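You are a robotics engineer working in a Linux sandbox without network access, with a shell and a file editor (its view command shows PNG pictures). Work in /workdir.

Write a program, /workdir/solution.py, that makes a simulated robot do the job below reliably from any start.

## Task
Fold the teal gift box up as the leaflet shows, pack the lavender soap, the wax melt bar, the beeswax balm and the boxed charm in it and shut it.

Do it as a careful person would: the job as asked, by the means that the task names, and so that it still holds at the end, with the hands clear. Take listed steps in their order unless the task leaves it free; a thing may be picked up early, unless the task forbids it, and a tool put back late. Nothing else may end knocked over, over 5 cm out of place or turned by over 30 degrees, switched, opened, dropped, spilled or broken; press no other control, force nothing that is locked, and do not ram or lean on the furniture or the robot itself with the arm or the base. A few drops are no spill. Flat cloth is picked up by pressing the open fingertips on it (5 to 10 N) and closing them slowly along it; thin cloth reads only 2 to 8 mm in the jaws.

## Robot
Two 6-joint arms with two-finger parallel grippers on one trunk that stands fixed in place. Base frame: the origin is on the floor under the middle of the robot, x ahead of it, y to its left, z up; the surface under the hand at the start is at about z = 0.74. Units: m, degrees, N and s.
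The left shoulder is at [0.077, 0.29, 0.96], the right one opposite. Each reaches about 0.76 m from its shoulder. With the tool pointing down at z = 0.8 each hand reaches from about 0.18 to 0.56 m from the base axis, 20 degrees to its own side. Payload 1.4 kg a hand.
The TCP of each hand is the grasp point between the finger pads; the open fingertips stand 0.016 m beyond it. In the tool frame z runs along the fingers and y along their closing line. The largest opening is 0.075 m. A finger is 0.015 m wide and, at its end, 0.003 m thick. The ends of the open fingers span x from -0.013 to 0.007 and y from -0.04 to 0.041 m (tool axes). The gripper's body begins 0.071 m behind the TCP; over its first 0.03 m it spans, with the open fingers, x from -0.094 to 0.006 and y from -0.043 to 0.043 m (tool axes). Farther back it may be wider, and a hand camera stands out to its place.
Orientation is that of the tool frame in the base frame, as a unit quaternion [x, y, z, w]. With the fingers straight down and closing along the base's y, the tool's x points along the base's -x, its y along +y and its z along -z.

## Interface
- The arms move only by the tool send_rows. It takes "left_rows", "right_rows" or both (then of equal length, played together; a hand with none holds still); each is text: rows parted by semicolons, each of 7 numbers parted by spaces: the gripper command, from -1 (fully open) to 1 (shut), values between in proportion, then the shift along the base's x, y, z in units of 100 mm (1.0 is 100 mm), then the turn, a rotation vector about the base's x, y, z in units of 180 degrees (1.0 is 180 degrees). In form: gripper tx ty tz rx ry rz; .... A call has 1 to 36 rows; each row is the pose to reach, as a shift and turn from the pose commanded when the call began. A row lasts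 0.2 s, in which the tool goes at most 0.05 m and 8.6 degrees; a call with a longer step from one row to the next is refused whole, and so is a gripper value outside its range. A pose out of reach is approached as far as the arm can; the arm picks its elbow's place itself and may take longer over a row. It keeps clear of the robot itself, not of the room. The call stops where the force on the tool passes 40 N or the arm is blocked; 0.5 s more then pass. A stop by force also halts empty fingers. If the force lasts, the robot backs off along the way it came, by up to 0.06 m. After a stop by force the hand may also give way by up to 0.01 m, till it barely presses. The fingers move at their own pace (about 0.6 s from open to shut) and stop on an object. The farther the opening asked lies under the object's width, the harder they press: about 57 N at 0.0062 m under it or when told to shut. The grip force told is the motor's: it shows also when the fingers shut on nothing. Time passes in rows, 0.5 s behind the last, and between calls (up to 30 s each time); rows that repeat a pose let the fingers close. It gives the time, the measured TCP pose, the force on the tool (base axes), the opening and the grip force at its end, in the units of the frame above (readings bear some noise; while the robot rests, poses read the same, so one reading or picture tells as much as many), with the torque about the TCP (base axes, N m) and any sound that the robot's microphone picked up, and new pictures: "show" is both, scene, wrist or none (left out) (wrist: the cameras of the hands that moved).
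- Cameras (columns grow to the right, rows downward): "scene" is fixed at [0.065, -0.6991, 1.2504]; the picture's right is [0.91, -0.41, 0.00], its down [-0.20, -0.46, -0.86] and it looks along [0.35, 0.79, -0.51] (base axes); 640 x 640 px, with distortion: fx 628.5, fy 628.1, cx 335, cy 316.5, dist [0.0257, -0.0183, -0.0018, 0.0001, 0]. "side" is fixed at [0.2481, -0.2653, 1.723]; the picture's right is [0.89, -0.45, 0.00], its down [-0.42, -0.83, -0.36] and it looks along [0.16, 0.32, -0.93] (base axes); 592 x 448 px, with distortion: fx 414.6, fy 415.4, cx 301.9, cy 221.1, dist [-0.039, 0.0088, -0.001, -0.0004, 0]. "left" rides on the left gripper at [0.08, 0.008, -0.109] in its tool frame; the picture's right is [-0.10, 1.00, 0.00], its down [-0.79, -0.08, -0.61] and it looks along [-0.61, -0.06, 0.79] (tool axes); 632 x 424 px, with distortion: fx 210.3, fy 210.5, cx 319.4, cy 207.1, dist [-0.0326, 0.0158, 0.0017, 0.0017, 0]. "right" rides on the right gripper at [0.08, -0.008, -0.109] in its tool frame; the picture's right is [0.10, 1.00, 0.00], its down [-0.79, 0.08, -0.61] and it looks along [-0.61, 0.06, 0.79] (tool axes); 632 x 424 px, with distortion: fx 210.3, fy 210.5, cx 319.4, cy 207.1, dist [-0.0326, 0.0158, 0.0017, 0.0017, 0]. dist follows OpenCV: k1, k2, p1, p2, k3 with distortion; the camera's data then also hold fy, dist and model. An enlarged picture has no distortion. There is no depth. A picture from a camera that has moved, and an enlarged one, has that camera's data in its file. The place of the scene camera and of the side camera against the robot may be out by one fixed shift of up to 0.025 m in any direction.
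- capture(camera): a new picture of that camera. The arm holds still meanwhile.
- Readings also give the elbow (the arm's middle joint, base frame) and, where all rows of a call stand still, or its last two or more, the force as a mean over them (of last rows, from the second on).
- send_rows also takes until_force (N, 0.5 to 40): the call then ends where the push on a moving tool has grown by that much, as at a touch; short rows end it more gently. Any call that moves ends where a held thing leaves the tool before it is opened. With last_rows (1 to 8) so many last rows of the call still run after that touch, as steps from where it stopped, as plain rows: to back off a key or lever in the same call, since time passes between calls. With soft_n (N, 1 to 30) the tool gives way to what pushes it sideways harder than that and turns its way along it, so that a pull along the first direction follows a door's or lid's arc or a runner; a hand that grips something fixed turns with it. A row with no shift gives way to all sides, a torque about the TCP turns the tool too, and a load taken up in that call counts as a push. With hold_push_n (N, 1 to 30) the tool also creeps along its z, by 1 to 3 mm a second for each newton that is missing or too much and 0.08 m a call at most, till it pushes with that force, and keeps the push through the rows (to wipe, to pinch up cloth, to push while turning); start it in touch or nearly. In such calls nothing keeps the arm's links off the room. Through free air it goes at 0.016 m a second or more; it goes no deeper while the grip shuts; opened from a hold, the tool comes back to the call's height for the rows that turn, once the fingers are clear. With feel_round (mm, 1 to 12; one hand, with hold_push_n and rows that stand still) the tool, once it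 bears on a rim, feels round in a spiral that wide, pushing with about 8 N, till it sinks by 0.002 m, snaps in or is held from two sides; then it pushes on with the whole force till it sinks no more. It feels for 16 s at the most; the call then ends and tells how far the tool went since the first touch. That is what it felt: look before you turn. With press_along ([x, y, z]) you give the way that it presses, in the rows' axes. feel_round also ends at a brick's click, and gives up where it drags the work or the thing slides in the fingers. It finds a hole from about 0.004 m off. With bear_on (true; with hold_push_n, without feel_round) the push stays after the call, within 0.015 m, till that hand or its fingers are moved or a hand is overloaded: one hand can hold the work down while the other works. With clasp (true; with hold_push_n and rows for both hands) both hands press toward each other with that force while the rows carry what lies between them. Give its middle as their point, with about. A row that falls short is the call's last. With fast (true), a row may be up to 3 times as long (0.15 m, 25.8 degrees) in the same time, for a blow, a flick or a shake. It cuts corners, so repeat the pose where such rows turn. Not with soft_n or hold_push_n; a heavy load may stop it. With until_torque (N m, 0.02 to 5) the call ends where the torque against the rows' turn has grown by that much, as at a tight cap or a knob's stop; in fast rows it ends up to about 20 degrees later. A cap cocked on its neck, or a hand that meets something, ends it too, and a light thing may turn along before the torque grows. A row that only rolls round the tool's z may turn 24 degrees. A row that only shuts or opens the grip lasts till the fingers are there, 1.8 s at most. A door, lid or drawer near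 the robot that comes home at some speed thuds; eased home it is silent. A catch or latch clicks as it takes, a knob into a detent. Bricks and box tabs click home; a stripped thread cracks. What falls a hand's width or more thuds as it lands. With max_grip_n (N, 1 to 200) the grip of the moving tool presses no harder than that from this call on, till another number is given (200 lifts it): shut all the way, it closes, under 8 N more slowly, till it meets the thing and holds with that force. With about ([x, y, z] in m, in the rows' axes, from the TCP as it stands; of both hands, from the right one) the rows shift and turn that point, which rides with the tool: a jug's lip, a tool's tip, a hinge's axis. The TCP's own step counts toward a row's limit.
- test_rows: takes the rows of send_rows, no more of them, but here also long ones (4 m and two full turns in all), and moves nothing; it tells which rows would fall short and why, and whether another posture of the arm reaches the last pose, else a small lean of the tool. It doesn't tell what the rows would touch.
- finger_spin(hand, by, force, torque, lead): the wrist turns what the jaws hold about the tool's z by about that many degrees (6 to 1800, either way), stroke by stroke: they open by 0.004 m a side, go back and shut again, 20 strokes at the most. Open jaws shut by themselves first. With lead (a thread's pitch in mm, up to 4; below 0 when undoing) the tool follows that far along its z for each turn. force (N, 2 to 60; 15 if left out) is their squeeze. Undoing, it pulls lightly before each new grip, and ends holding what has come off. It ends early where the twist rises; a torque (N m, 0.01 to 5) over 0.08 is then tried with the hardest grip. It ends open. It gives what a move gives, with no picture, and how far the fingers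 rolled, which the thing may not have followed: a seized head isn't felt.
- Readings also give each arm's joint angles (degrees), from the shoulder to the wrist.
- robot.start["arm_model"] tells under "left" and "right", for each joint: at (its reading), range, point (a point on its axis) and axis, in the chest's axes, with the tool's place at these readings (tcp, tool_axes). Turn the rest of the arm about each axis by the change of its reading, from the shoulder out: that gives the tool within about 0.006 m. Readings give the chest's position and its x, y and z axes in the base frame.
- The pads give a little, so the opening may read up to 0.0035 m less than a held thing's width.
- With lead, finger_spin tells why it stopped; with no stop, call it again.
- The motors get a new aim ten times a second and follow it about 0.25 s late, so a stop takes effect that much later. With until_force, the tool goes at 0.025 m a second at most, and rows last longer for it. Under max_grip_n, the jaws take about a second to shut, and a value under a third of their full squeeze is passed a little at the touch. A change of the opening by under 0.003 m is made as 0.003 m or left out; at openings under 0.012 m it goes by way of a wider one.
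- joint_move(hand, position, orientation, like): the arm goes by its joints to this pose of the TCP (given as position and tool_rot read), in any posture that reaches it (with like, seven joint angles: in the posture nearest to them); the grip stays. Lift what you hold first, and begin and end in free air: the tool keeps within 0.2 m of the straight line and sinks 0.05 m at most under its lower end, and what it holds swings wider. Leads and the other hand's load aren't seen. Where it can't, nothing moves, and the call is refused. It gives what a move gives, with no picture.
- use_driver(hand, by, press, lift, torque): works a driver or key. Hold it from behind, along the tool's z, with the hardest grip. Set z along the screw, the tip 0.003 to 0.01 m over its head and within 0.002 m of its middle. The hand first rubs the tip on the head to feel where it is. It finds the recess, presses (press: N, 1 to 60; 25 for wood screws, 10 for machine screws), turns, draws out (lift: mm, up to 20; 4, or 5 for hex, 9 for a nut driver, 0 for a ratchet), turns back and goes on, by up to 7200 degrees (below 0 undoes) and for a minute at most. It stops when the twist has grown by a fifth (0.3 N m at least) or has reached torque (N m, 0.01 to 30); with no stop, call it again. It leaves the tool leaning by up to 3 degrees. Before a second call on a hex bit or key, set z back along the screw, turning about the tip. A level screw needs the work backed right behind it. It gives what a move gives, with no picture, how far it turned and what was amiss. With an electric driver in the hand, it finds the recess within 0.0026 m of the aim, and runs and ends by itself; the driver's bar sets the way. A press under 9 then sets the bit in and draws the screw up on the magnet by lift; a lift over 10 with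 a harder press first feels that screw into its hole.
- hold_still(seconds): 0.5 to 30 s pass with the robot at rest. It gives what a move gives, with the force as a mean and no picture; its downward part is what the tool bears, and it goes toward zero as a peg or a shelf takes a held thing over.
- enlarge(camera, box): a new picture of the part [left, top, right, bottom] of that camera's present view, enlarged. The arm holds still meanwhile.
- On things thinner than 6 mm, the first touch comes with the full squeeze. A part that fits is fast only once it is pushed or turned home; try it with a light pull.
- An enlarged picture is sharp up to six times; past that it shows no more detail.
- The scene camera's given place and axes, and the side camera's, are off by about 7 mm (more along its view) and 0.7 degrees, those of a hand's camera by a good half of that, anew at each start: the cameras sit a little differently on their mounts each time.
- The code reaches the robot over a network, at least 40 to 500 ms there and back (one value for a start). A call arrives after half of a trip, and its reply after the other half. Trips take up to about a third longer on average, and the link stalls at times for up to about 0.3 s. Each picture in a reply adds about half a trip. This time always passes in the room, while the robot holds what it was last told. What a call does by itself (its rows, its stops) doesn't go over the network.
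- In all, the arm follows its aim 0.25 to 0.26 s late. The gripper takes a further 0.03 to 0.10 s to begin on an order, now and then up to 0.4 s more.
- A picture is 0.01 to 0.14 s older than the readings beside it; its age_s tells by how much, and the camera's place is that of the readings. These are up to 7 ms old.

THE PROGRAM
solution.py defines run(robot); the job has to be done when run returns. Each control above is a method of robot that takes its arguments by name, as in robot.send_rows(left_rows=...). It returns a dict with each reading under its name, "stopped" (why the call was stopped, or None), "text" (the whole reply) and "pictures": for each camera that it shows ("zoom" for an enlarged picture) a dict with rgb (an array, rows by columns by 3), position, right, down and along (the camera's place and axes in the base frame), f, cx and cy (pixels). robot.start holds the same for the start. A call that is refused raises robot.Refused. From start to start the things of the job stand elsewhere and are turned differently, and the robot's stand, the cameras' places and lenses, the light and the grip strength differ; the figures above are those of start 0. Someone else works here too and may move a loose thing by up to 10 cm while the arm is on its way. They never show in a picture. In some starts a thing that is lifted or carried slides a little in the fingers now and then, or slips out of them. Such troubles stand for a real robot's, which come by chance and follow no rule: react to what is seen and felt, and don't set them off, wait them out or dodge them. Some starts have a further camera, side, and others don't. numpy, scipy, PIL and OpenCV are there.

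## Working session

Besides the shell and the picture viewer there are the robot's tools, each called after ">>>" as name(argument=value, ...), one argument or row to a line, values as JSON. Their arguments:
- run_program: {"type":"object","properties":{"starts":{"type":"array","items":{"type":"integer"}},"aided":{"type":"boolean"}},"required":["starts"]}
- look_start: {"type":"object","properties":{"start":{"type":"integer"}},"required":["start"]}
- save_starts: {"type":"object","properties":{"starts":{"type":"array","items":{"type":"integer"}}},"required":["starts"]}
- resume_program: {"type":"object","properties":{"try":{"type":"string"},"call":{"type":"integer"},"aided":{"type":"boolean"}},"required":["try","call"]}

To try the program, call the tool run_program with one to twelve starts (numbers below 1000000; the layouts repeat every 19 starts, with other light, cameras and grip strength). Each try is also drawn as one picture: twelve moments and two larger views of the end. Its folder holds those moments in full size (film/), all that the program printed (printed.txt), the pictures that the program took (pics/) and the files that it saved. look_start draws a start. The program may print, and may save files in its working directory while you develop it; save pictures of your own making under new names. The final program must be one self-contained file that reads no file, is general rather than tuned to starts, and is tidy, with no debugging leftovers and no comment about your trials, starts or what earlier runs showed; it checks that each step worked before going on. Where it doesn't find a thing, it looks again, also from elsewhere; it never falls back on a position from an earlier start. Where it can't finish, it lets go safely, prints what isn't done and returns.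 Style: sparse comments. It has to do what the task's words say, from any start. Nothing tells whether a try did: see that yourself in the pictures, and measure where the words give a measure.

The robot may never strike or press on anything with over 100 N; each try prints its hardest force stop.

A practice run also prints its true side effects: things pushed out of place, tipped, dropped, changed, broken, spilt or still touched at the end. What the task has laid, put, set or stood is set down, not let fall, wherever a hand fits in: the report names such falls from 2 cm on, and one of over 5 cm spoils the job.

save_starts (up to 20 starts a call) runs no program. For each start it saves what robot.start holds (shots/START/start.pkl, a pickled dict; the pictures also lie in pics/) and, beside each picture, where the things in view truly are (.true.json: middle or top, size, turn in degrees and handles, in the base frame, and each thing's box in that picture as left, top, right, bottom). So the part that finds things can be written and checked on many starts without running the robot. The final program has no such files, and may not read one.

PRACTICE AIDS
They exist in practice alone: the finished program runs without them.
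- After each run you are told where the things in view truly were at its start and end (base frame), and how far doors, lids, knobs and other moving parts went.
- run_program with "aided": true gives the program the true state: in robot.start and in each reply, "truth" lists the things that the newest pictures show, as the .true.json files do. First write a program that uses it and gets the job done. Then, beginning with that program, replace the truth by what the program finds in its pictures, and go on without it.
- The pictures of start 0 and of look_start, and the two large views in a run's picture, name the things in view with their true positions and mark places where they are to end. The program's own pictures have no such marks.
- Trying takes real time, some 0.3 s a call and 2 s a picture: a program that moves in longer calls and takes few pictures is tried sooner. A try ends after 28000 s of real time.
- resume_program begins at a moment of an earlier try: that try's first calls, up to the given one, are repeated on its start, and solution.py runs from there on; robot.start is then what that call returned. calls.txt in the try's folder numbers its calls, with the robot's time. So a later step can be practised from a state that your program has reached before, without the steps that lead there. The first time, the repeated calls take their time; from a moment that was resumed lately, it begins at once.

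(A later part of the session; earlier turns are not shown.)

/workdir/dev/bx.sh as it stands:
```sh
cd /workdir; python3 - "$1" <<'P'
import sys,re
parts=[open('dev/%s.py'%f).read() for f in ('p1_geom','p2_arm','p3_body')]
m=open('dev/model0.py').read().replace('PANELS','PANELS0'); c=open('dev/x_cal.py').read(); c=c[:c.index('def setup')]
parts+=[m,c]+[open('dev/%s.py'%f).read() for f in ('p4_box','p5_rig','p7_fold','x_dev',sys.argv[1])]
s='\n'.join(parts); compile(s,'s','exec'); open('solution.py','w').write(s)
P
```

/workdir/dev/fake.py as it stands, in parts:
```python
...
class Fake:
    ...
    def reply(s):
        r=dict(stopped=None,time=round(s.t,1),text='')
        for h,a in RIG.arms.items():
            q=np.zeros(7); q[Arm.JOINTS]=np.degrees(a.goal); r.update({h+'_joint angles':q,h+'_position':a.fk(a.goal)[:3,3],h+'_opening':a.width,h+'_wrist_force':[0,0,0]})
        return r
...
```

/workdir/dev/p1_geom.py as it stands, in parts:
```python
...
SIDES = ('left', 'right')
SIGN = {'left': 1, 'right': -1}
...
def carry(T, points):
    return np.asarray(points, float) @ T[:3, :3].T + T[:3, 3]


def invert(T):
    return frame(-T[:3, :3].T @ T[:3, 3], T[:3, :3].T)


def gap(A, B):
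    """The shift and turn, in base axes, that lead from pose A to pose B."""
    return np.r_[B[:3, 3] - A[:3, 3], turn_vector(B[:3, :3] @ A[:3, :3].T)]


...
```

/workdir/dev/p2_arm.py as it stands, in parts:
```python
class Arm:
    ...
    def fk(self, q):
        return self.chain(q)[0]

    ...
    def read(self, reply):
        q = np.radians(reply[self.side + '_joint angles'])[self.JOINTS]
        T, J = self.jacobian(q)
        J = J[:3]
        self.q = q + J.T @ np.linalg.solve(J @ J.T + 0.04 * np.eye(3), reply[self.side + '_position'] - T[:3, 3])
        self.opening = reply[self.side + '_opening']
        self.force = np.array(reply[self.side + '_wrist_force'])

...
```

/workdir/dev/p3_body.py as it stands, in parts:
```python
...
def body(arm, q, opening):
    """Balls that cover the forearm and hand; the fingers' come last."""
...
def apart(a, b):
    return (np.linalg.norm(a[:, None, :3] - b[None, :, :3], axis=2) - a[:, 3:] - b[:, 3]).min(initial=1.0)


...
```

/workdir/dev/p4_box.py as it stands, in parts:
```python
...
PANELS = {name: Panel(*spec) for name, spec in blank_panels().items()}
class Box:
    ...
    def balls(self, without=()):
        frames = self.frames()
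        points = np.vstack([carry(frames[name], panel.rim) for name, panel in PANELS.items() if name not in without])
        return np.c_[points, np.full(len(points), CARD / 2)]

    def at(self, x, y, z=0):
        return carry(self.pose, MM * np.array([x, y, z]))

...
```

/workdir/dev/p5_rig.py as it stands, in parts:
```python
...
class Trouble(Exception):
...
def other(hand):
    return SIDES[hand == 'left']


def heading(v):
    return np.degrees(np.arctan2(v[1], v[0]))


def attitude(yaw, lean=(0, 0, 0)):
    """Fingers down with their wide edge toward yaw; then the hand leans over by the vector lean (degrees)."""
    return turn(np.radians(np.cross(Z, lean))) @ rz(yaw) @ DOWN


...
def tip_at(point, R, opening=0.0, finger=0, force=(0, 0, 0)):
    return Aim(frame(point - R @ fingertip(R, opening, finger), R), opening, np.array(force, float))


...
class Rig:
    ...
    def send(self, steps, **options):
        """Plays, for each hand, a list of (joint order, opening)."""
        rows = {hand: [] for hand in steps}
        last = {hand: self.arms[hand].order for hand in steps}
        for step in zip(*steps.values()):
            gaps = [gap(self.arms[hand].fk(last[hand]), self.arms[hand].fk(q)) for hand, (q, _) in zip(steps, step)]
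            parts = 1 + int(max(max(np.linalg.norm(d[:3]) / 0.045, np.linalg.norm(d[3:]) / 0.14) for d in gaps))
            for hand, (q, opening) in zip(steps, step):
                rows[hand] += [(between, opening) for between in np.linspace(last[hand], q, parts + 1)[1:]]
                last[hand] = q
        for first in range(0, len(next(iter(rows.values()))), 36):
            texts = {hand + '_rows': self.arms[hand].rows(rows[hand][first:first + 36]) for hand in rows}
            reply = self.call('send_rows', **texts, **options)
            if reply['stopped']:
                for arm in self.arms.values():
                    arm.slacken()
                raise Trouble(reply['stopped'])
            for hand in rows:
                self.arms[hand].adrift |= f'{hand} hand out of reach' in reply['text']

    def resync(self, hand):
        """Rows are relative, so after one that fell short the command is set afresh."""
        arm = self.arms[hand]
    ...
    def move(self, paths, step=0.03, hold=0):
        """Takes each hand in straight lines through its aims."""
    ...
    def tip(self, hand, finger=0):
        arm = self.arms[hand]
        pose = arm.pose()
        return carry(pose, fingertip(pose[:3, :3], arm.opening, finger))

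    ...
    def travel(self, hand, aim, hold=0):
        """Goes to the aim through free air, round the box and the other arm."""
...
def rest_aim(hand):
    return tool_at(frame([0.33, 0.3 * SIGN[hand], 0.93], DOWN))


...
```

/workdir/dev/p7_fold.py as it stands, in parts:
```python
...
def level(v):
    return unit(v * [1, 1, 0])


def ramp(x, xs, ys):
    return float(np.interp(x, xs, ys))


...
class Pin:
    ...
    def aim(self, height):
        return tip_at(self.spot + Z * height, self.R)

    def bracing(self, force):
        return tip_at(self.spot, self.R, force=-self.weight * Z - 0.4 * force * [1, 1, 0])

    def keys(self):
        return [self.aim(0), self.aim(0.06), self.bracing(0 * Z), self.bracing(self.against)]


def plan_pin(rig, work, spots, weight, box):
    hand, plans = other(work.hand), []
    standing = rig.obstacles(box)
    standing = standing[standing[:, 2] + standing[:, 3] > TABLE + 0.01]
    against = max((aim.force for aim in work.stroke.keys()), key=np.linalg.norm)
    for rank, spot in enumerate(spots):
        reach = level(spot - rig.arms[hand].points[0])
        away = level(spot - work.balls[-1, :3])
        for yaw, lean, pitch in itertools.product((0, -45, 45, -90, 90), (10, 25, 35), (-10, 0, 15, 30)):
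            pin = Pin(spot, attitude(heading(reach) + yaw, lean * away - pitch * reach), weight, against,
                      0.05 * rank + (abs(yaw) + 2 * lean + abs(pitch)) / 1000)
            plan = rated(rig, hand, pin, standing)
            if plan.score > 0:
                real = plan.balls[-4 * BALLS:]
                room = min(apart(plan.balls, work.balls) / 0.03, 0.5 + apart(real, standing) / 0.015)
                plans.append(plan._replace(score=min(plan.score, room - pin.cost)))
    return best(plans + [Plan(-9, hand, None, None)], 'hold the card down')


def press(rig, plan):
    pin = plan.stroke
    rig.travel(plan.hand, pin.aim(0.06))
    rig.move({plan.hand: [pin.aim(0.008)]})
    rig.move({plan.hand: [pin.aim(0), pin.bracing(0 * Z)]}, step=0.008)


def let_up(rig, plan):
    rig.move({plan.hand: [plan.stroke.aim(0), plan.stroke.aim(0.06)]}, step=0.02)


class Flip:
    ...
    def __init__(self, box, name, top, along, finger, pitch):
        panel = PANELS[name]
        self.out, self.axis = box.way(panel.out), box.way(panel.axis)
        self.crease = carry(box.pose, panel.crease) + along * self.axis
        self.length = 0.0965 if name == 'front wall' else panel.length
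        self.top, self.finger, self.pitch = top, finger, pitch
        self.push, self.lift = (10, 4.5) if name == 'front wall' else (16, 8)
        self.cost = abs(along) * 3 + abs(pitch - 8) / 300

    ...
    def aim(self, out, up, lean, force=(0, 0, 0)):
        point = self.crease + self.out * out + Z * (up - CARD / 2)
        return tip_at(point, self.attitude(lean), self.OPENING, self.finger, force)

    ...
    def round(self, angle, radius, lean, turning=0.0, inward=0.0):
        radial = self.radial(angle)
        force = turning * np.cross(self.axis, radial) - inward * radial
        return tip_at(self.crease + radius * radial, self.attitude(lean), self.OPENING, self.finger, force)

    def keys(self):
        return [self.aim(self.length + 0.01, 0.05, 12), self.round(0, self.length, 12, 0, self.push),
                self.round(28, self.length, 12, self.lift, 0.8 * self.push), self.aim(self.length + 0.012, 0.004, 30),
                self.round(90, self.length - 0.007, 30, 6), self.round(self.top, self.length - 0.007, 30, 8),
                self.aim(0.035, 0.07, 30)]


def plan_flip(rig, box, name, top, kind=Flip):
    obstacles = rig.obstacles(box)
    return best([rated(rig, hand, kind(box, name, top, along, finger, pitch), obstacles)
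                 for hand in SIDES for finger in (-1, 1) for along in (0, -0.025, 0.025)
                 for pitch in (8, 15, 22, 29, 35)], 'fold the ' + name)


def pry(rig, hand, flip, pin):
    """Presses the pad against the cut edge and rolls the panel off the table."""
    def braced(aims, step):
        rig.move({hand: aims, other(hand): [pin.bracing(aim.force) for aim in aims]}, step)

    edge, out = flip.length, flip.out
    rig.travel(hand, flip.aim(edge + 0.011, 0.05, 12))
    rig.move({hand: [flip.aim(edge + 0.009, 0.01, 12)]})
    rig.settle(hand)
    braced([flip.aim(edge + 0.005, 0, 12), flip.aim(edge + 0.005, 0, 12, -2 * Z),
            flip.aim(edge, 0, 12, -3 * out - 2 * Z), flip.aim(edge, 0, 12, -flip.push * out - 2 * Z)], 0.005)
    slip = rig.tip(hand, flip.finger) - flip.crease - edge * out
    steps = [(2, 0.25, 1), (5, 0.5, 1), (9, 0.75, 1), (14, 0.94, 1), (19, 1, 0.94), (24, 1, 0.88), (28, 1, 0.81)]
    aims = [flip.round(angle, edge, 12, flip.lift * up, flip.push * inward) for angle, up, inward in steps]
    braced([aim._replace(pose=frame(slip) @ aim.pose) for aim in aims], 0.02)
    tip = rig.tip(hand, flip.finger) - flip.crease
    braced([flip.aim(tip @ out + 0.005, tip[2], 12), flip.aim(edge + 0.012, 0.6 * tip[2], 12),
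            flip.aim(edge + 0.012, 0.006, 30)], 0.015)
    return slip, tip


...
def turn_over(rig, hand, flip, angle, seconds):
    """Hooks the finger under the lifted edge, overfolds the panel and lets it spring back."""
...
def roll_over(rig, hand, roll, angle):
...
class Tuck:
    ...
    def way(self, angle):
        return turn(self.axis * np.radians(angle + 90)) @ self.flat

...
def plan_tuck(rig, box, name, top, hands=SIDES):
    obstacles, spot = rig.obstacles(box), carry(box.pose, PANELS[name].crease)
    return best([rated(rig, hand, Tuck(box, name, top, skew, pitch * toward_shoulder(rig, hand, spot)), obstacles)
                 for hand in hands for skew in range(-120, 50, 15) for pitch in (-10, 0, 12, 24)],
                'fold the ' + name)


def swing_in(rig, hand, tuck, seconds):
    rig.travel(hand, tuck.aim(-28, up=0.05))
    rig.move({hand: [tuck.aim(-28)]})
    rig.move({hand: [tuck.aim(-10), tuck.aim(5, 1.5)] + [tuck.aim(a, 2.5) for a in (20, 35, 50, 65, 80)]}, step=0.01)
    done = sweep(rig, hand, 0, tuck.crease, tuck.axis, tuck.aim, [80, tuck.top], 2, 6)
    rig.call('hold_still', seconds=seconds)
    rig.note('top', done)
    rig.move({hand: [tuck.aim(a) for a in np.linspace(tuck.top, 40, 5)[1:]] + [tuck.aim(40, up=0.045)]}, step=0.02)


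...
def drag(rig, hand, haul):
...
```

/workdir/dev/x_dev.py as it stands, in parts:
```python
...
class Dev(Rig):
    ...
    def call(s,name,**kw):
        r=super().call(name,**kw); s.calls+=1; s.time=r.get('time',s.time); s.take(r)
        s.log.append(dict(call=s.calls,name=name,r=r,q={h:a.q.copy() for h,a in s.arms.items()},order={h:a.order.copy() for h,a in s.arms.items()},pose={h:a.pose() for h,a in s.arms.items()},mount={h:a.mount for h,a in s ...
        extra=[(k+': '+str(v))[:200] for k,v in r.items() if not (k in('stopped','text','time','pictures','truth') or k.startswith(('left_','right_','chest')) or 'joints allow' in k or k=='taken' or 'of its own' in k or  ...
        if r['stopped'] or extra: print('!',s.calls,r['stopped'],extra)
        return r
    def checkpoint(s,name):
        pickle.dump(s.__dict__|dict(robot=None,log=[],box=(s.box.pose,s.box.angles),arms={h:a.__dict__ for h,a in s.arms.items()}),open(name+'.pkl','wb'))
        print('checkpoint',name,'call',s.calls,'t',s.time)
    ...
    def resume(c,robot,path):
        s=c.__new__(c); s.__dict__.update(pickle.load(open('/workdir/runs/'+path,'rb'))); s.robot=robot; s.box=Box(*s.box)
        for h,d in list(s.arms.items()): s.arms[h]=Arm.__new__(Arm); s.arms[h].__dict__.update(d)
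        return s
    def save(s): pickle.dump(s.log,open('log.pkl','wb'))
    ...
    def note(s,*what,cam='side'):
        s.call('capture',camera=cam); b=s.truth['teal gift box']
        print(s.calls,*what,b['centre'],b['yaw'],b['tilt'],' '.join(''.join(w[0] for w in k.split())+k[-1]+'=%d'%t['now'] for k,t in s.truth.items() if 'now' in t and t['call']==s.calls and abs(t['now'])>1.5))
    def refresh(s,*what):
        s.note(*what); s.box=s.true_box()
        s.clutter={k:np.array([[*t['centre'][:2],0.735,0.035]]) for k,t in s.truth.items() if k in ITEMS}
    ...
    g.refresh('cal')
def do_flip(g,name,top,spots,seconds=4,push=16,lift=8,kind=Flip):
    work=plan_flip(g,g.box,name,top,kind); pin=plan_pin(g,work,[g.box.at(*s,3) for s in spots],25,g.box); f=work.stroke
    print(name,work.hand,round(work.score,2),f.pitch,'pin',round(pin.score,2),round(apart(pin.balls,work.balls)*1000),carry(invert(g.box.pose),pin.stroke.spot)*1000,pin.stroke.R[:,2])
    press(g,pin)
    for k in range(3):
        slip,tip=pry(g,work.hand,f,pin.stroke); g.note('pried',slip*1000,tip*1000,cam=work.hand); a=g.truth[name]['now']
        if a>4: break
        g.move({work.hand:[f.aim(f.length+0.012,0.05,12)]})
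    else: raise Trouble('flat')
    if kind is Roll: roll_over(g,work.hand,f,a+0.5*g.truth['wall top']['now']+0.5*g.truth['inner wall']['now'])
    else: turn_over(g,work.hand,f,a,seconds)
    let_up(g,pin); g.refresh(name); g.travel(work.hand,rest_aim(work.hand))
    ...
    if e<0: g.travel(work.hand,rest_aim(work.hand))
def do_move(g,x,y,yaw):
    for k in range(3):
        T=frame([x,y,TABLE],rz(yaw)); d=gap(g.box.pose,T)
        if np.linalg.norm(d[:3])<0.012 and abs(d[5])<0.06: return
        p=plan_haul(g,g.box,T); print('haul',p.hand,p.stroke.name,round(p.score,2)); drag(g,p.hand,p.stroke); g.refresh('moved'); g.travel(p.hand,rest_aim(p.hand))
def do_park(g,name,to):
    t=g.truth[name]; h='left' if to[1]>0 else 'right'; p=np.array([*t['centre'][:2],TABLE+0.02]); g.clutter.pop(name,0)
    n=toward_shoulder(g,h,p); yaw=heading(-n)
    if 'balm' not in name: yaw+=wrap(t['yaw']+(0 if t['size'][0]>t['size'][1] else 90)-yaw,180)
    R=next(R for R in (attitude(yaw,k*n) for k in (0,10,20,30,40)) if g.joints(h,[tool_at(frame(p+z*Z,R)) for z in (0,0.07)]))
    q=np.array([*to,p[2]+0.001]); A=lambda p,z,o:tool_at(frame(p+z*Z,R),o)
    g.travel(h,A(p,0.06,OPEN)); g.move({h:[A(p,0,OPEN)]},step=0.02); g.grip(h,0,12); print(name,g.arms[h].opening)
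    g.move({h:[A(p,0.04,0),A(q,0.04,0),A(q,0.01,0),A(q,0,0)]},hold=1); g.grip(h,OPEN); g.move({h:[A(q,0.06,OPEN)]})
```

```bash
cd /workdir; cat > dev/e11.py <<'E'
def run(robot):
    g=Dev.resume(robot,'027_start6/sides.pkl')
    try:
        for lean,x in ((35,190),(10,190),(35,60)):
            spot=g.box.at(x,-45,3); reach=level(spot-g.arms['right'].points[0]); R=attitude(heading(reach),-lean*Y-15*reach); a=g.arms['right']
            g.travel('right',tip_at(spot+0.06*Z,R)); g.move({'right':[tip_at(spot+0.008*Z,R)]})
            try:
                for f in (6,12,16,19,21,23,25,27,29,31):
                    g.move({'right':[tip_at(spot,R,force=-f*Z)]},step=0.008)
                    d=gap(a.fk(a.q),a.sent); print(lean,x,f,round(np.linalg.norm(d[:3])*1000),round(np.degrees(np.linalg.norm(d[3:]))),np.degrees(a.order-a.q).round(0),a.force,((g.tip('right')-spot)*1000).round(0))
            except Trouble as e: pass
            g.move({'right':[tip_at(spot,R),tip_at(spot+0.06*Z,R)]})
    finally: g.save()
E
sh dev/bx.sh e11
```

```text
(no output)
```

>>> resume_program(
  try="027_start6",
  call=85,
  aided=true,
)

```text
start 6: the program crashed; ended at 183 s after 22 calls; force stops 1, the hardest at 40 N; side effects: none; picture: runs/028_start6/film.png
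truly, at the start (base frame, m): teal gift box middle [0.386, -0.015, 0.741], turned -100.0 degrees; lavender soap middle [0.34, 0.211, 0.749], turned -44.0 degrees; teal gift box inside top [0.388, -0.015, 0.743], turned -100.0 degrees; wax melt bar middle [0.445, 0.23, 0.748], turned -3.0 degrees; beeswax balm middle [0.358, -0.214, 0.749], turned -13.0 degrees; boxed charm middle [0.567, -0.224, 0.748], turned -34.0 degrees; teal gift box right front ear middle [0.267, -0.11, 0.741], turned to -0.0 degrees (shut 90.0, open 0.0); teal gift box left front ear middle [0.305, 0.115, 0.741], turned to -0.0 degrees (shut 90.0, open 0.0); teal gift box right side middle [0.367, -0.127, 0.741], turned to 0.0 degrees (shut 90.0, open 0.0); teal gift box left side middle [0.406, 0.098, 0.741], turned to 0.0 degrees (shut 90.0, open 0.0); teal gift box front wall middle [0.288, 0.002, 0.741], turned to -0.0 degrees (shut 90.0, open 0.0); teal gift box wall top middle [0.263, 0.006, 0.741], turned to -0.0 degrees (shut 90.0, open 0.0); teal gift box inner wall middle [0.238, 0.011, 0.741], turned to -0.0 degrees (shut 90.0, open 0.0); teal gift box right back ear middle [0.464, -0.144, 0.741], turned to 0.0 degrees (shut 90.0, open 0.0); teal gift box left back ear middle [0.503, 0.081, 0.741], turned to 0.0 degrees (shut 90.0, open 0.0); teal gift box back wall middle [0.484, -0.032, 0.741], turned to -0.0 degrees (shut 90.0, open 0.0)
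truly, at the end (base frame, m): teal gift box middle [0.362, -0.001, 0.742], turned -90.0 degrees; lavender soap middle [0.34, 0.211, 0.749], turned -44.0 degrees; teal gift box inside top [0.364, -0.001, 0.743], turned -90.0 degrees; wax melt bar middle [0.445, 0.23, 0.748], turned -3.0 degrees; beeswax balm middle [0.328, -0.428, 0.749], turned -14.0 degrees; boxed charm middle [0.446, -0.428, 0.748], turned -35.0 degrees; teal gift box right back ear middle [0.461, -0.102, 0.762], turned to -0.6 degrees (shut 90.0, open 0.0); teal gift box right side middle [0.362, -0.102, 0.762], turned to 66.5 degrees (shut 90.0, open 0.0); teal gift box back wall middle [0.461, -0.001, 0.742], turned to 0.1 degrees (shut 90.0, open 0.0); teal gift box left side middle [0.362, 0.094, 0.764], turned to 80.3 degrees (shut 90.0, open 0.0); teal gift box front wall middle [0.263, -0.001, 0.742], turned to 0.1 degrees (shut 90.0, open 0.0); teal gift box left back ear middle [0.461, 0.094, 0.764], turned to -0.7 degrees (shut 90.0, open 0.0); teal gift box left front ear middle [0.26, 0.094, 0.764], turned to -0.6 degrees (shut 90.0, open 0.0); teal gift box wall top middle [0.237, -0.001, 0.742], turned to 0.0 degrees (shut 90.0, open 0.0); teal gift box right lid wing middle [0.558, -0.105, 0.742], turned to 0.1 degrees (shut 90.0, open 0.0); teal gift box lid middle [0.555, -0.001, 0.742], turned to -0.2 degrees (shut 90.0, open 0.0)
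truly, parts that move: teal gift box right front ear turns from 90 (shut) to 0 (open) degrees: -0 at the start, -7.1 to -0 on the way, -0.6 at the end; teal gift box left front ear turns from 90 (shut) to 0 (open) degrees: -0 at the start, -10.9 to -0 on the way, -0.6 at the end; teal gift box right side turns from 90 (shut) to 0 (open) degrees: 0 at the start, 0 to 137.9 on the way, 66.5 at the end; teal gift box left side turns from 90 (shut) to 0 (open) degrees: 0 at the start, 0 to 139.7 on the way, 80.3 at the end; teal gift box front wall turns from 90 (shut) to 0 (open) degrees: -0 at the start, -0 to 0.1 on the way, 0.1 at the end; teal gift box wall top turns from 90 (shut) to 0 (open) degrees: -0 at the start, -0 to -0 on the way, 0 at the end; teal gift box inner wall turns from 90 (shut) to 0 (open) degrees: -0 at the start, -0 to -0 on the way, 0 at the end; teal gift box right back ear turns from 90 (shut) to 0 (open) degrees: 0 at the start, -7.1 to 0.4 on the way, -0.6 at the end
  7.  3.  4.  8. -2.] [-1.7 -1.3 18.3] [-7. -1. -3.]
35 190 19 128 18 [ 0.  8.  4.  5.  9. -2.] [-2.7 -2.2 21.7] [-8. -1. -4.]
35 190 21 138 20 [ 0.  9.  4.  6. 10. -3.] [-2.  -1.7 23.6] [-9. -2. -5.]
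35 190 23 148 22 [ 1. 10.  4.  6. 11. -3.] [-1.  -1.8 26.2] [-11.  -2.  -6.]
35 190 25 159 24 [ 1. 10.  4.  7. 12. -3.] [ 0.9 -0.6 27.8] [-11.  -3.  -7.]
! 95 stopped in row 1 (right hand): the arm was blocked (hand on something outside); the commanded pose is now the measured one ['stopped in row 1 (right hand): the arm was blocked (hand on something outside); the commanded pose is now the measured one']
10 190 6 41 3 [-0.  4.  2. -3.  1. -1.] [-3.4 -2.3 12.1] [-15.  -3.  -2.]
10 190 12 70 7 [-0.  6.  3. -2.  2. -1.] [-3.5 -2.4 18. ] [-16.  -4.  -3.]
10 190 16 90 10 [-0.  8.  3. -1.  2. -1.] [-0.8 -0.7 23.7] [-17.  -5.  -4.]
10 190 19 104 12 [-0.  8.  4. -0.  2. -1.] [-2.5 -2.9 25.3] [-18.  -5.  -5.]
10 190 21 112 13 [-0.  9.  4. -0.  3. -1.] [-3.8 -2.2 27.9] [-19.  -6.  -6.]
! 104 stopped in row 1 (right hand): the arm was blocked (hand on something outside); the commanded pose is now the measured one ['stopped in row 1 (right hand): the arm was blocked (hand on something outside); the commanded pose is now the measured one']
! 107 stopped in row 2 (right hand): the force on the tool passed its limit at 40 N (the readings are from after the stop); the commanded pose is now the measured one ['stopped in row 2 (right hand): the force on the tool passed its limit at 40 N (the readings are from after the stop); the commanded pose is now the measured one']
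Traceback (most recent call last):
  File "solution.py", line 1030, in run
    g.travel('right',tip_at(spot+0.06*Z,R)); g.move({'right':[tip_at(spot+0.008*Z,R)]})
                                             ~~~~~~^^^^^^^^^^^^^^^^^^^^^^^^^^^^^^^^^^^^
  File "solution.py", line 514, in move
    self.send({hand: rows + rows[-1:] * hold for hand, rows in steps.items()})
    ~~~~~~~~~^^^^^^^^^^^^^^^^^^^^^^^^^^^^^^^^^^^^^^^^^^^^^^^^^^^^^^^^^^^^^^^^^
  File "solution.py", line 483, in send
    raise Trouble(reply['stopped'])
<run_path>.Trouble: stopped in row 2 (right hand): the force on the tool passed its limit at 40 N (the readings are from after the stop); the commanded pose is now the measured one
```

```bash
cd /workdir; head -22 runs/028_start6/printed.txt | cut -c1-160; python3 - <<'E'
import pickle,numpy as np
np.set_printoptions(suppress=True,precision=1,linewidth=200)
L=pickle.load(open('runs/028_start6/log.pkl','rb'))
for l in L[-14:]:
    r=l['r']; print(l['call'],r['time'],np.array(r['right_position'])*1000,np.degrees(l['order']['right']-l['q']['right']),r['right_wrist_force'],r['stopped'] and r['text'][:300])
E
```

```text
35 190 6 50 6 [ 0.  4.  1.  1.  2. -1.] [-1.1 -0.5  8.4] [-6. -0. -1.]
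35 190 12 86 12 [ 0.  6.  2.  3.  5. -2.] [-5.3 -2.1 14.8] [-6. -1. -2.]
35 190 16 110 15 [ 0.  7.  3.  4.  8. -2.] [-1.7 -1.3 18.3] [-7. -1. -3.]
35 190 19 128 18 [ 0.  8.  4.  5.  9. -2.] [-2.7 -2.2 21.7] [-8. -1. -4.]
35 190 21 138 20 [ 0.  9.  4.  6. 10. -3.] [-2.  -1.7 23.6] [-9. -2. -5.]
35 190 23 148 22 [ 1. 10.  4.  6. 11. -3.] [-1.  -1.8 26.2] [-11.  -2.  -6.]
35 190 25 159 24 [ 1. 10.  4.  7. 12. -3.] [ 0.9 -0.6 27.8] [-11.  -3.  -7.]
! 95 stopped in row 1 (right hand): the arm was blocked (hand on something outside); the commanded pose is now the measured one ['stopped in row 1 (right hand):
10 190 6 41 3 [-0.  4.  2. -3.  1. -1.] [-3.4 -2.3 12.1] [-15.  -3.  -2.]
10 190 12 70 7 [-0.  6.  3. -2.  2. -1.] [-3.5 -2.4 18. ] [-16.  -4.  -3.]
10 190 16 90 10 [-0.  8.  3. -1.  2. -1.] [-0.8 -0.7 23.7] [-17.  -5.  -4.]
10 190 19 104 12 [-0.  8.  4. -0.  2. -1.] [-2.5 -2.9 25.3] [-18.  -5.  -5.]
10 190 21 112 13 [-0.  9.  4. -0.  3. -1.] [-3.8 -2.2 27.9] [-19.  -6.  -6.]
! 104 stopped in row 1 (right hand): the arm was blocked (hand on something outside); the commanded pose is now the measured one ['stopped in row 1 (right hand)
! 107 stopped in row 2 (right hand): the force on the tool passed its limit at 40 N (the readings are from after the stop); the commanded pose is now the measur
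Traceback (most recent call last):
  File "solution.py", line 1030, in run
    g.travel('right',tip_at(spot+0.06*Z,R)); g.move({'right':[tip_at(spot+0.008*Z,R)]})
94 166.2 [543.  -58.6 746.2] [ 0.5 10.3  4.5  6.8 12.4 -3.2] [0.9, -0.6, 27.8] None
95 167.5 [548.9 -56.7 751.9] [ 0.6 11.3  5.3  8.4 13.8 -3.6] [1.6, -1.0, 5.0] time: 167.5
left_position: [0.3672, 0.0229, 0.8139]
left_tool_rot: [-0.035, 0.984, -0.148, 0.091]
left_wrist_force: [-0.1, 0.4, 0.2]
left_moment: [-0.02, 0.0, 0.06]
left_opening: 0.0
left_grasp_force: 23.0
left_joint angles: [35.3, 31.0, 0.0, 106.1, 24.2, 83.0, 40.6]
left_elbow: [0.1871, 0.21, 1.186
96 168.8 [549.2 -55.4 800.9] [ 0.1 -2.3 -1.5  1.4  0.7  0.7] [-0.2, -0.5, -0.1] None
97 170.2 [546.4 -46.1 813.6] [ 0.1  2.4 -4.6  3.7  2.3 -0.1] [-6.6, -3.4, 0.1] None
98 171.3 [537.4 -54.9 758.7] [-0.   0.6  0.3 -2.7  0.2 -0.6] [-1.2, -1.6, 4.8] None
99 172.3 [536.3 -55.3 757.1] [-0.1  3.5  1.7 -2.7  0.9 -0.8] [-3.4, -2.3, 12.1] None
100 173.4 [535.3 -55.7 756.2] [-0.1  5.9  2.5 -1.5  1.5 -1. ] [-3.5, -2.4, 18.0] None
101 174.2 [534.7 -56.3 755.4] [-0.1  7.5  2.9 -0.6  2.1 -1.1] [-0.8, -0.7, 23.7] None
102 175.2 [533.6 -57.1 754.1] [-0.1  8.5  3.6 -0.4  2.3 -1.2] [-2.5, -2.9, 25.3] None
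103 176.0 [532.2 -57.7 752.7] [-0.1  9.   4.1 -0.3  2.6 -1.4] [-3.8, -2.2, 27.9] None
104 176.9 [536.8 -55.3 758.2] [ 0.   9.7  5.8 -0.2  3.3 -1.5] [4.3, 1.5, 4.8] time: 176.9
left_position: [0.3672, 0.023, 0.8139]
left_tool_rot: [-0.035, 0.984, -0.148, 0.091]
left_wrist_force: [-0.4, -0.5, -0.2]
left_moment: [0.0, 0.02, 0.02]
left_opening: 0.0
left_grasp_force: 23.2
left_joint angles: [35.3, 31.0, 0.0, 106.1, 24.2, 82.9, 40.6]
left_elbow: [0.1871, 0.21, 1.186
105 178.3 [549.9 -53.8 815.5] [-0.2 -1.2 -1.5  1.2 -0.6 -0.3] [-1.7, 0.5, -1.3] None
106 181.2 [417.8 -61.  798.1] [-0.6 -2.6  1.1 -3.2 -2.3 -0.2] [2.9, 0.6, -0.9] None
107 182.5 [418.9 -57.3 758.7] [-0.5  1.7  0.7 -3.  -0.9 -0.2] [0.1, -0.2, -0.6] time: 182.5
left_position: [0.3672, 0.023, 0.8139]
left_tool_rot: [-0.035, 0.984, -0.148, 0.091]
left_wrist_force: [1.1, 0.0, -1.3]
left_moment: [-0.02, 0.03, -0.02]
left_opening: 0.0
left_grasp_force: 23.0
left_joint angles: [35.3, 31.0, 0.0, 106.1, 24.2, 82.9, 40.6]
left_elbow: [0.1871, 0.21, 1.18
```

```bash
cd /workdir; python3 - <<'E'
import pickle,numpy as np,glob
np.set_printoptions(suppress=True,precision=1,linewidth=200)
for f in ['runs/027_start6','runs/027_start11','runs/026_start6']:
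    L=pickle.load(open(f+'/log.pkl','rb'))
    E=[(np.degrees(l['order'][h]-l['q'][h]),l['r'][h+'_wrist_force'],l['call'],h) for l in L for h in ('left','right') if l['name']=='send_rows' and not l['r']['stopped']]
    for j in range(5):
        e=max(E,key=lambda e:abs(e[0][j])); print(f,j,*e)
    print(max(E,key=lambda e:np.linalg.norm(e[1])))
L=pickle.load(open('runs/028_start6/log.pkl','rb'))
print([l for l in L if l['call']==104][0]['r']['text'][-900:])
E
```

```text
runs/027_start6 0 [  4.5   1.6  -1.1  -6.1 -13.4   4.5] [0.7, 16.9, 5.9] 41 left
runs/027_start6 1 [  1.5  13.    5.3 -15.4   1.3   1.3] [-3.6, -2.1, -0.2] 100 right
runs/027_start6 2 [  1.7  -1.1  27.5 -23.9   1.3   1.1] [-1.4, -1.0, -2.0] 113 right
runs/027_start6 3 [  1.7  -1.1  27.5 -23.9   1.3   1.1] [-1.4, -1.0, -2.0] 113 right
runs/027_start6 4 [  4.5   1.6  -1.1  -6.1 -13.4   4.5] [0.7, 16.9, 5.9] 41 left
(array([ 1.6,  7.9,  3.2, -0.2,  2.5,  0.1]), [-0.4, 9.5, 31.5], 73, 'left')
runs/027_start11 0 [ 24.7 -25.1  49.  -30.3  26.1   9.7] [-0.1, -0.2, 1.7] 127 right
runs/027_start11 1 [  6.9 -46.4  73.7 -41.2  -5.2  -7.3] [-0.1, -1.1, -1.9] 124 right
runs/027_start11 2 [  7.  -31.2  77.1 -56.9  -5.   -6.8] [-0.3, -0.4, 1.5] 125 right
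runs/027_start11 3 [  7.  -31.2  77.1 -56.9  -5.   -6.8] [-0.3, -0.4, 1.5] 125 right
runs/027_start11 4 [ 24.7 -25.1  49.  -30.3  26.1   9.7] [-0.1, -0.2, 1.7] 127 right
(array([ 1.5,  7.1,  3.2, -0.3,  5.4, -0.5]), [-2.3, 7.8, 29.4], 71, 'left')Traceback (most recent call last):
  File "<stdin>", line 5, in <module>
KeyError: 'order'
```

```bash
cd /workdir; python3 - <<'E'
import pickle,numpy as np,glob
np.set_printoptions(suppress=True,precision=1,linewidth=200)
L=pickle.load(open('runs/028_start6/log.pkl','rb'))
print([l for l in L if l['call']==104][0]['r']['text'][-1100:])
print([l for l in L if l['call']==107][0]['r']['text'][-600:])
E
sed -n 90,108p runs/028_start6/calls.txt | cut -c1-200
```

```text
time: 176.9
left_position: [0.3672, 0.023, 0.8139]
left_tool_rot: [-0.035, 0.984, -0.148, 0.091]
left_wrist_force: [-0.4, -0.5, -0.2]
left_moment: [0.0, 0.02, 0.02]
left_opening: 0.0
left_grasp_force: 23.2
left_joint angles: [35.3, 31.0, 0.0, 106.1, 24.2, 82.9, 40.6]
left_elbow: [0.1871, 0.21, 1.186]
right_position: [0.5368, -0.0553, 0.7582]
right_tool_rot: [-0.22, 0.965, 0.096, 0.107]
right_wrist_force: [4.3, 1.5, 4.8]
right_moment: [-0.01, -0.01, 0.0]
right_opening: 0.0
right_grasp_force: 39.6
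right_joint angles: [24.6, 71.5, 0.0, 42.3, 51.9, 81.7, -0.1]
right_elbow: [0.306, -0.1871, 1.044]
right joints allow a turn about the tool's z of: [120.0, -120.0]
chest position: [-0.0001, -0.0001, 0.96]
chest axes: [[1.0, 0.0, 0.0001], [0.0, 1.0, 0.0], [-0.0001, 0.0, 1.0]]
stops so far: 2
stopped in row 1 (right hand): the arm was blocked (hand on something outside); the commanded pose is now the measured one
, 0.892, 0.311, 0.182]
right_wrist_force: [0.1, -0.2, -0.6]
right_moment: [0.06, -0.01, -0.03]
right_opening: 0.0
right_grasp_force: 0.0
right_joint angles: [22.3, 41.6, 0.0, 110.5, 0.1, 56.9, -3.5]
right_elbow: [0.2408, -0.226, 1.158]
right joints allow a turn about the tool's z of: [120.0, -120.0]
chest position: [-0.0, -0.0001, 0.96]
chest axes: [[1.0, 0.0, 0.0], [0.0, 1.0, 0.0], [0.0, 0.0, 1.0]]
stops so far: 3, the hardest at 40 N
stopped in row 2 (right hand): the force on the tool passed its limit at 40 N (the readings are from after the stop); the commanded pose is now the measured one
90 162.5 s send_rows
91 163.4 s send_rows
92 164.4 s send_rows
93 165.3 s send_rows
94 166.2 s send_rows
95 167.5 s send_rows
96 168.8 s send_rows
97 170.2 s send_rows
98 171.3 s send_rows
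99 172.3 s send_rows
100 173.4 s send_rows
101 174.2 s send_rows
102 175.2 s send_rows
103 176.0 s send_rows
104 176.9 s send_rows
105 178.3 s send_rows
106 181.2 s send_rows
107 182.5 s send_rows
```

View /workdir/runs/028_start6/film.png

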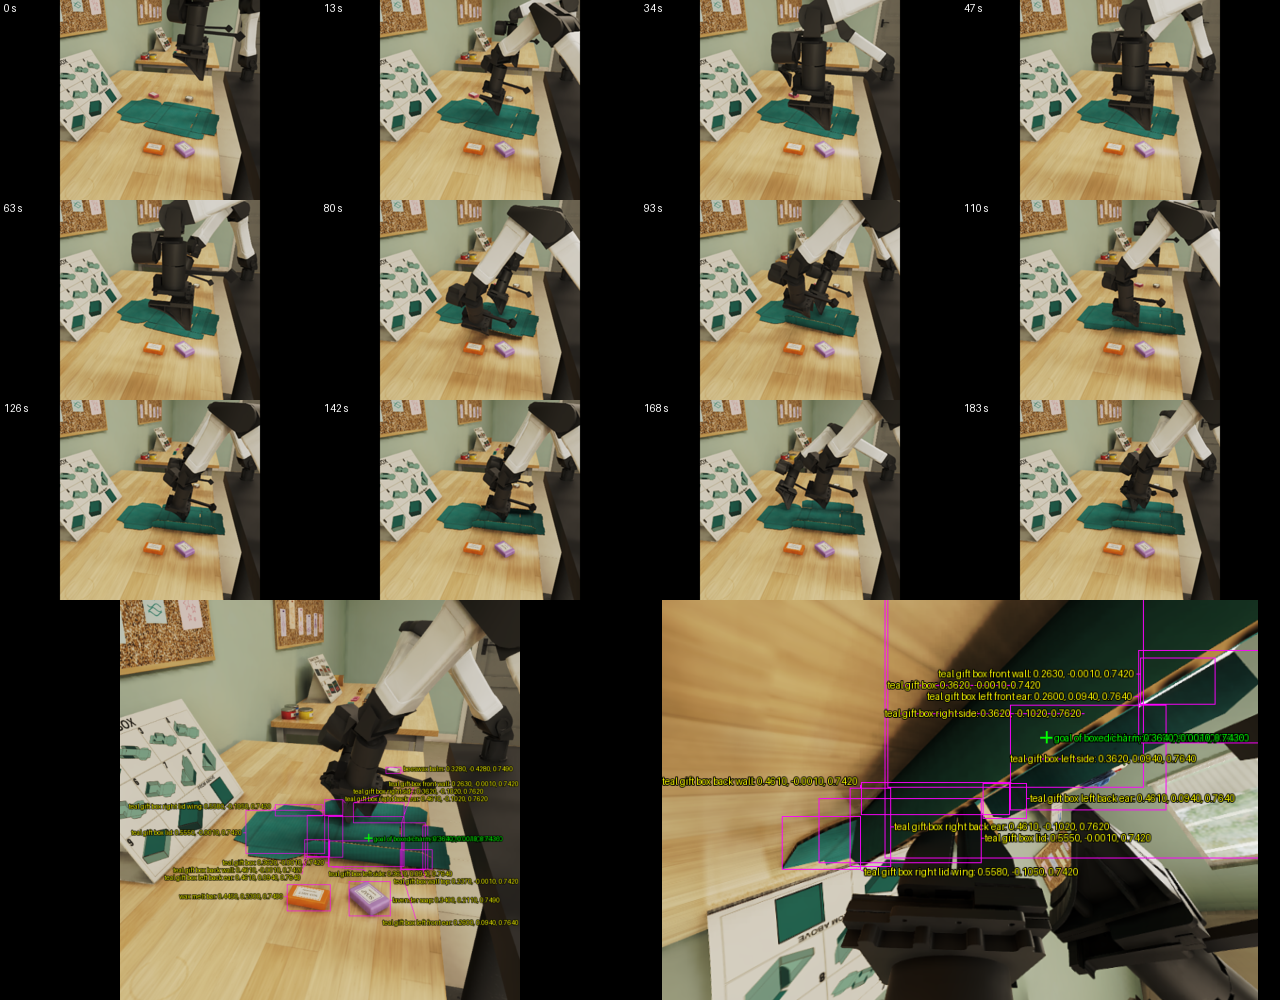

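```bash
cd /workdir; python3 - <<'E'
import re
p='dev/p7_fold.py'; s=open(p).read()
s=s.replace("""        return tip_at(self.spot, self.R, force=-self.weight * Z - 0.4 * force * [1, 1, 0])""",
"""        share = ramp(self.weight, [12, 25], [0.75, 0.4])
        return tip_at(self.spot, self.R, force=-self.weight * Z - share * force * [1, 1, 0])""")
s=s.replace("""        away = level(spot - work.balls[-1, :3])
""","""        away = level(spot - work.balls[-1, :3])
        force = min(weight, 9.7 / np.linalg.norm((spot - rig.arms[hand].points[0])[:2]))
""").replace("lean * away - pitch * reach), weight, against,","lean * away - pitch * reach), force, against,")
s=s.replace("""def press(rig, plan):
    pin = plan.stroke
""","""def make_way(rig, plan):
    hand = other(plan.hand)
    arm = rig.arms[hand]
    if apart(body(arm, arm.q, arm.opening), plan.balls) < 0.025:
        rig.travel(hand, rest_aim(hand))


def press(rig, plan):
    pin = plan.stroke
    make_way(rig, plan)
""")
s=s.replace("""        panel = PANELS[name]
        self.out, self.axis = box.way(panel.out), box.way(panel.axis)
""","""        panel = PANELS[name]
        self.recipe = name, top, along, finger, pitch
        self.out, self.axis = box.way(panel.out), box.way(panel.axis)
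""").replace("""        panel = PANELS[name]
        self.flat, self.out =""","""        panel = PANELS[name]
        self.recipe = name, top, skew, pitch
        self.flat, self.out =""")
s=s.replace("""    rig.travel(hand, flip.aim(edge + 0.011, 0.05, 12))
    rig.move({hand: [flip.aim(edge + 0.009, 0.01, 12)]})""","""    rig.move({hand: [flip.aim(edge + 0.009, 0.01, 12)]})""")
s=s.replace("""    rig.travel(hand, tuck.aim(-28, up=0.05))
    rig.move({hand: [tuck.aim(-28)]})""","""    rig.move({hand: [tuck.aim(-28, up=0.05), tuck.aim(-28)]})""")
open(p,'w').write(s)
p='dev/p5_rig.py'; s=open(p).read()
s=s.replace("""                self.arms[hand].adrift |= f'{hand} hand out of reach' in reply['text']
""","""                self.arms[hand].adrift |= f'{hand} hand out of reach' in reply['text']
            if any(self.arms[hand].adrift for hand in rows):
                raise Trouble('a hand fell short')
""")
open(p,'w').write(s)
p='dev/x_dev.py'; s=open(p).read()
a=s.index('def do_flip'); b=s.index('def do_move')
s=s[:a]+'''def begin(g,work,pin):
    press(g,pin); g.travel(work.hand,work.stroke.keys()[0],hold=2); g.call('capture',camera=work.hand); g.refresh('pinned')
    return type(work.stroke)(g.box,*work.stroke.recipe)
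def do_flip(g,name,top,spots,seconds=4,kind=Flip):
    work=plan_flip(g,g.box,name,top,kind); pin=plan_pin(g,work,[g.box.at(*s,3) for s in spots],25,g.box); f=work.stroke
    print(name,work.hand,round(work.score,2),f.pitch,'pin',round(pin.score,2),round(pin.stroke.weight),round(apart(pin.balls,work.balls)*1000),carry(invert(g.box.pose),pin.stroke.spot)*1000,pin.stroke.R[:,2])
    f=begin(g,work,pin)
    for k in range(3):
        slip,tip=pry(g,work.hand,f,pin.stroke); g.note('pried',slip*1000,tip*1000,cam=work.hand); a=g.truth[name]['now']
        if a>4: break
        g.move({work.hand:[f.aim(f.length+0.012,0.05,12)]}); g.refresh('again'); f=type(f)(g.box,*f.recipe)
    else: raise Trouble('flat')
    if kind is Roll: roll_over(g,work.hand,f,a+0.5*g.truth['wall top']['now']+0.5*g.truth['inner wall']['now'])
    else: turn_over(g,work.hand,f,a,seconds)
    g.call('capture',camera=work.hand); let_up(g,pin); g.refresh(name)
def do_ear(g,name,top):
    sd=name.split()[0]; e=1 if 'back' in name else -1
    work=plan_tuck(g,g.box,name,top,(sd,)); pin=plan_pin(g,work,[g.box.at(-e*25,-SIGN[sd]*35,3),g.box.at(150,-SIGN[sd]*40,3)],14,g.box)
    print(name,work.hand,round(work.score,2),round(work.stroke.yaw),round(pin.score,2))
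    f=begin(g,work,pin); swing_in(g,work.hand,f,3); g.call('capture',camera=work.hand); let_up(g,pin); g.refresh(name)
'''+s[b:]
s=s.replace("drag(g,p.hand,p.stroke); g.refresh('moved'); g.travel(p.hand,rest_aim(p.hand))","drag(g,p.hand,p.stroke); g.call('capture',camera=p.hand); g.travel(p.hand,rest_aim(p.hand)); g.refresh('moved')")
s=s.replace("do_park(g,name,to):","do_park(g,name,to):")
open(p,'w').write(s)
E
cat > dev/e12.py <<'E'
def run(robot):
    g=Dev.resume(robot,'027_start6/sides.pkl')
    try:
        for sd in SIDES: do_ear(g,sd+' back ear',118); do_ear(g,sd+' front ear',105)
        g.checkpoint('ears')
        for sd in SIDES: do_flip(g,sd+' lid wing',165,[(190,-SIGN[sd]*35),(190,-SIGN[sd]*55)])
        g.checkpoint('wings')
        do_move(g,0.39,0.0,-90); g.checkpoint('B')
        do_flip(g,'front wall',90,[(30,0),(30,40),(30,-40)],kind=Roll); g.checkpoint('front')
    finally: g.save()
E
sh dev/bx.sh e12
```

```text
(no output)
```

>>> resume_program(
  try="027_start6",
  call=85,
  aided=true,
)

```text
start 6: the program crashed; ended at 294 s after 73 calls; force stops 0; side effects: gw box lid is still touched; picture: runs/029_start6/film.png
truly, at the start (base frame, m): teal gift box middle [0.386, -0.015, 0.741], turned -100.0 degrees; lavender soap middle [0.34, 0.211, 0.749], turned -44.0 degrees; teal gift box inside top [0.388, -0.015, 0.743], turned -100.0 degrees; wax melt bar middle [0.445, 0.23, 0.748], turned -3.0 degrees; beeswax balm middle [0.358, -0.214, 0.749], turned -13.0 degrees; boxed charm middle [0.567, -0.224, 0.748], turned -34.0 degrees; teal gift box right front ear middle [0.267, -0.11, 0.741], turned to -0.0 degrees (shut 90.0, open 0.0); teal gift box left front ear middle [0.305, 0.115, 0.741], turned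 to -0.0 degrees (shut 90.0, open 0.0); teal gift box right side middle [0.367, -0.127, 0.741], turned to 0.0 degrees (shut 90.0, open 0.0); teal gift box left side middle [0.406, 0.098, 0.741], turned to 0.0 degrees (shut 90.0, open 0.0); teal gift box front wall middle [0.288, 0.002, 0.741], turned to -0.0 degrees (shut 90.0, open 0.0); teal gift box wall top middle [0.263, 0.006, 0.741], turned to -0.0 degrees (shut 90.0, open 0.0); teal gift box inner wall middle [0.238, 0.011, 0.741], turned to -0.0 degrees (shut 90.0, open 0.0); teal gift box right back ear middle [0.464, -0.144, 0.741], turned to 0.0 degrees (shut 90.0, open 0.0); teal gift box left back ear middle [0.503, 0.081, 0.741], turned to 0.0 degrees (shut 90.0, open 0.0); teal gift box back wall middle [0.484, -0.032, 0.741], turned to -0.0 degrees (shut 90.0, open 0.0)
truly, at the end (base frame, m): teal gift box middle [0.37, -0.014, 0.742], turned -92.0 degrees; lavender soap middle [0.34, 0.211, 0.749], turned -44.0 degrees; teal gift box inside top [0.372, -0.014, 0.743], turned -92.0 degrees; wax melt bar middle [0.445, 0.23, 0.748], turned -3.0 degrees; beeswax balm middle [0.328, -0.428, 0.749], turned -14.0 degrees; boxed charm middle [0.446, -0.428, 0.748], turned -35.0 degrees; teal gift box lid middle [0.563, -0.021, 0.741], turned to 0.0 degrees (shut 90.0, open 0.0); teal gift box left lid wing middle [0.57, 0.083, 0.742], turned to 0.1 degrees (shut 90.0, open 0.0); teal gift box back wall middle [0.469, -0.018, 0.741], turned to -0.0 degrees (shut 90.0, open 0.0); teal gift box right lid wing middle [0.562, -0.125, 0.742], turned to 0.2 degrees (shut 90.0, open 0.0); teal gift box lid flap middle [0.653, -0.025, 0.742], turned to 0.1 degrees (shut 90.0, open 0.0); teal gift box left back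 ear middle [0.448, 0.053, 0.768], turned to 84.4 degrees (shut 90.0, open 0.0); teal gift box right back ear middle [0.442, -0.088, 0.769], turned to 87.4 degrees (shut 90.0, open 0.0); teal gift box left side middle [0.374, 0.081, 0.764], turned to 80.3 degrees (shut 90.0, open 0.0); teal gift box right side middle [0.367, -0.11, 0.764], turned to 78.3 degrees (shut 90.0, open 0.0); teal gift box right front ear middle [0.288, -0.08, 0.769], turned to 76.3 degrees (shut 90.0, open 0.0)
truly, parts that move: teal gift box right front ear turns from 90 (shut) to 0 (open) degrees: -0 at the start, -0.6 to 134.4 on the way, 76.3 at the end; teal gift box left front ear turns from 90 (shut) to 0 (open) degrees: -0 at the start, -0.6 to 125.8 on the way, 71.4 at the end; teal gift box right side turns from 90 (shut) to 0 (open) degrees: 0 at the start, 0 to 84.3 on the way, 78.3 at the end; teal gift box left side turns from 90 (shut) to 0 (open) degrees: 0 at the start, 0 to 84.6 on the way, 80.3 at the end; teal gift box front wall turns from 90 (shut) to 0 (open) degrees: -0 at the start, -0 to -0 on the way, 0 at the end; teal gift box wall top turns from 90 (shut) to 0 (open) degrees: -0 at the start, -0 to -0 on the way, -0 at the end; teal gift box inner wall turns from 90 (shut) to 0 (open) degrees: -0 at the start, -0 to -0 on the way, -0 at the end; teal gift box right back ear turns from 90 (shut) to 0 (open) degrees: 0 at the start, -0.6 to 152.9 on the way, 87.4 at the end
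 0.76 -60 0.98
139 pinned [0.372, 0.007, 0.741] -90.0 0 lfer=71 rse=72 lse=80 rber=87 lber=84
144 top (np.float64(-0.005122293560083715), 2) [0.372, 0.007, 0.741] -90.0 0 rfer=134 lfer=71 rse=84 lse=80 rber=87 lber=84
148 right front ear [0.372, 0.007, 0.742] -90.0 0 rfer=76 lfer=71 rse=78 lse=80 rber=87 lber=84
checkpoint ears call 148 t 274.7
left lid wing left 0.98 15 pin 0.86 17 39 [190. -55.   3.] [ 0.37  0.63 -0.69]
154 pinned [0.372, 0.007, 0.742] -90.0 0 rfer=76 rse=78 lse=80 rber=87 lber=84
! 158 stopped in row 10 (right hand): the arm was blocked (hand on something outside); the commanded pose is now the measured one ['stopped in row 10 (right hand): the arm was blocked (hand on something outside); the commanded pose is now the measured one']
Traceback (most recent call last):
  File "solution.py", line 1044, in run
    for sd in SIDES: do_flip(g,sd+' lid wing',165,[(190,-SIGN[sd]*35),(190,-SIGN[sd]*55)])
                     ~~~~~~~^^^^^^^^^^^^^^^^^^^^^^^^^^^^^^^^^^^^^^^^^^^^^^^^^^^^^^^^^^^^^^
  File "solution.py", line 1013, in do_flip
    slip,tip=pry(g,work.hand,f,pin.stroke); g.note('pried',slip*1000,tip*1000,cam=work.hand); a=g.truth[name]['now']
             ~~~^^^^^^^^^^^^^^^^^^^^^^^^^^
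  File "solution.py", line 756, in pry
    braced([flip.aim(edge + 0.005, 0, 12), flip.aim(edge + 0.005, 0, 12, -2 * Z),
    ~~~~~~^^^^^^^^^^^^^^^^^^^^^^^^^^^^^^^^^^^^^^^^^^^^^^^^^^^^^^^^^^^^^^^^^^^^^^^
  File "solution.py", line 751, in braced
    rig.move({hand: aims, other(hand): [pin.bracing(aim.force) for aim in aims]}, step)
    ~~~~~~~~^^^^^^^^^^^^^^^^^^^^^^^^^^^^^^^^^^^^^^^^^^^^^^^^^^^^^^^^^^^^^^^^^^^^^^^^^^^
  File "solution.py", line 516, in move
    self.send({hand: rows + rows[-1:] * hold for hand, rows in steps.items()})
    ~~~~~~~~~^^^^^^^^^^^^^^^^^^^^^^^^^^^^^^^^^^^^^^^^^^^^^^^^^^^^^^^^^^^^^^^^^
  File "solution.py", line 483, in send
    raise Trouble(reply['stopped'])
<run_path>.Trouble: stopped in row 10 (right hand): the arm was blocked (hand on something outside); the commanded pose is now the measured one
```

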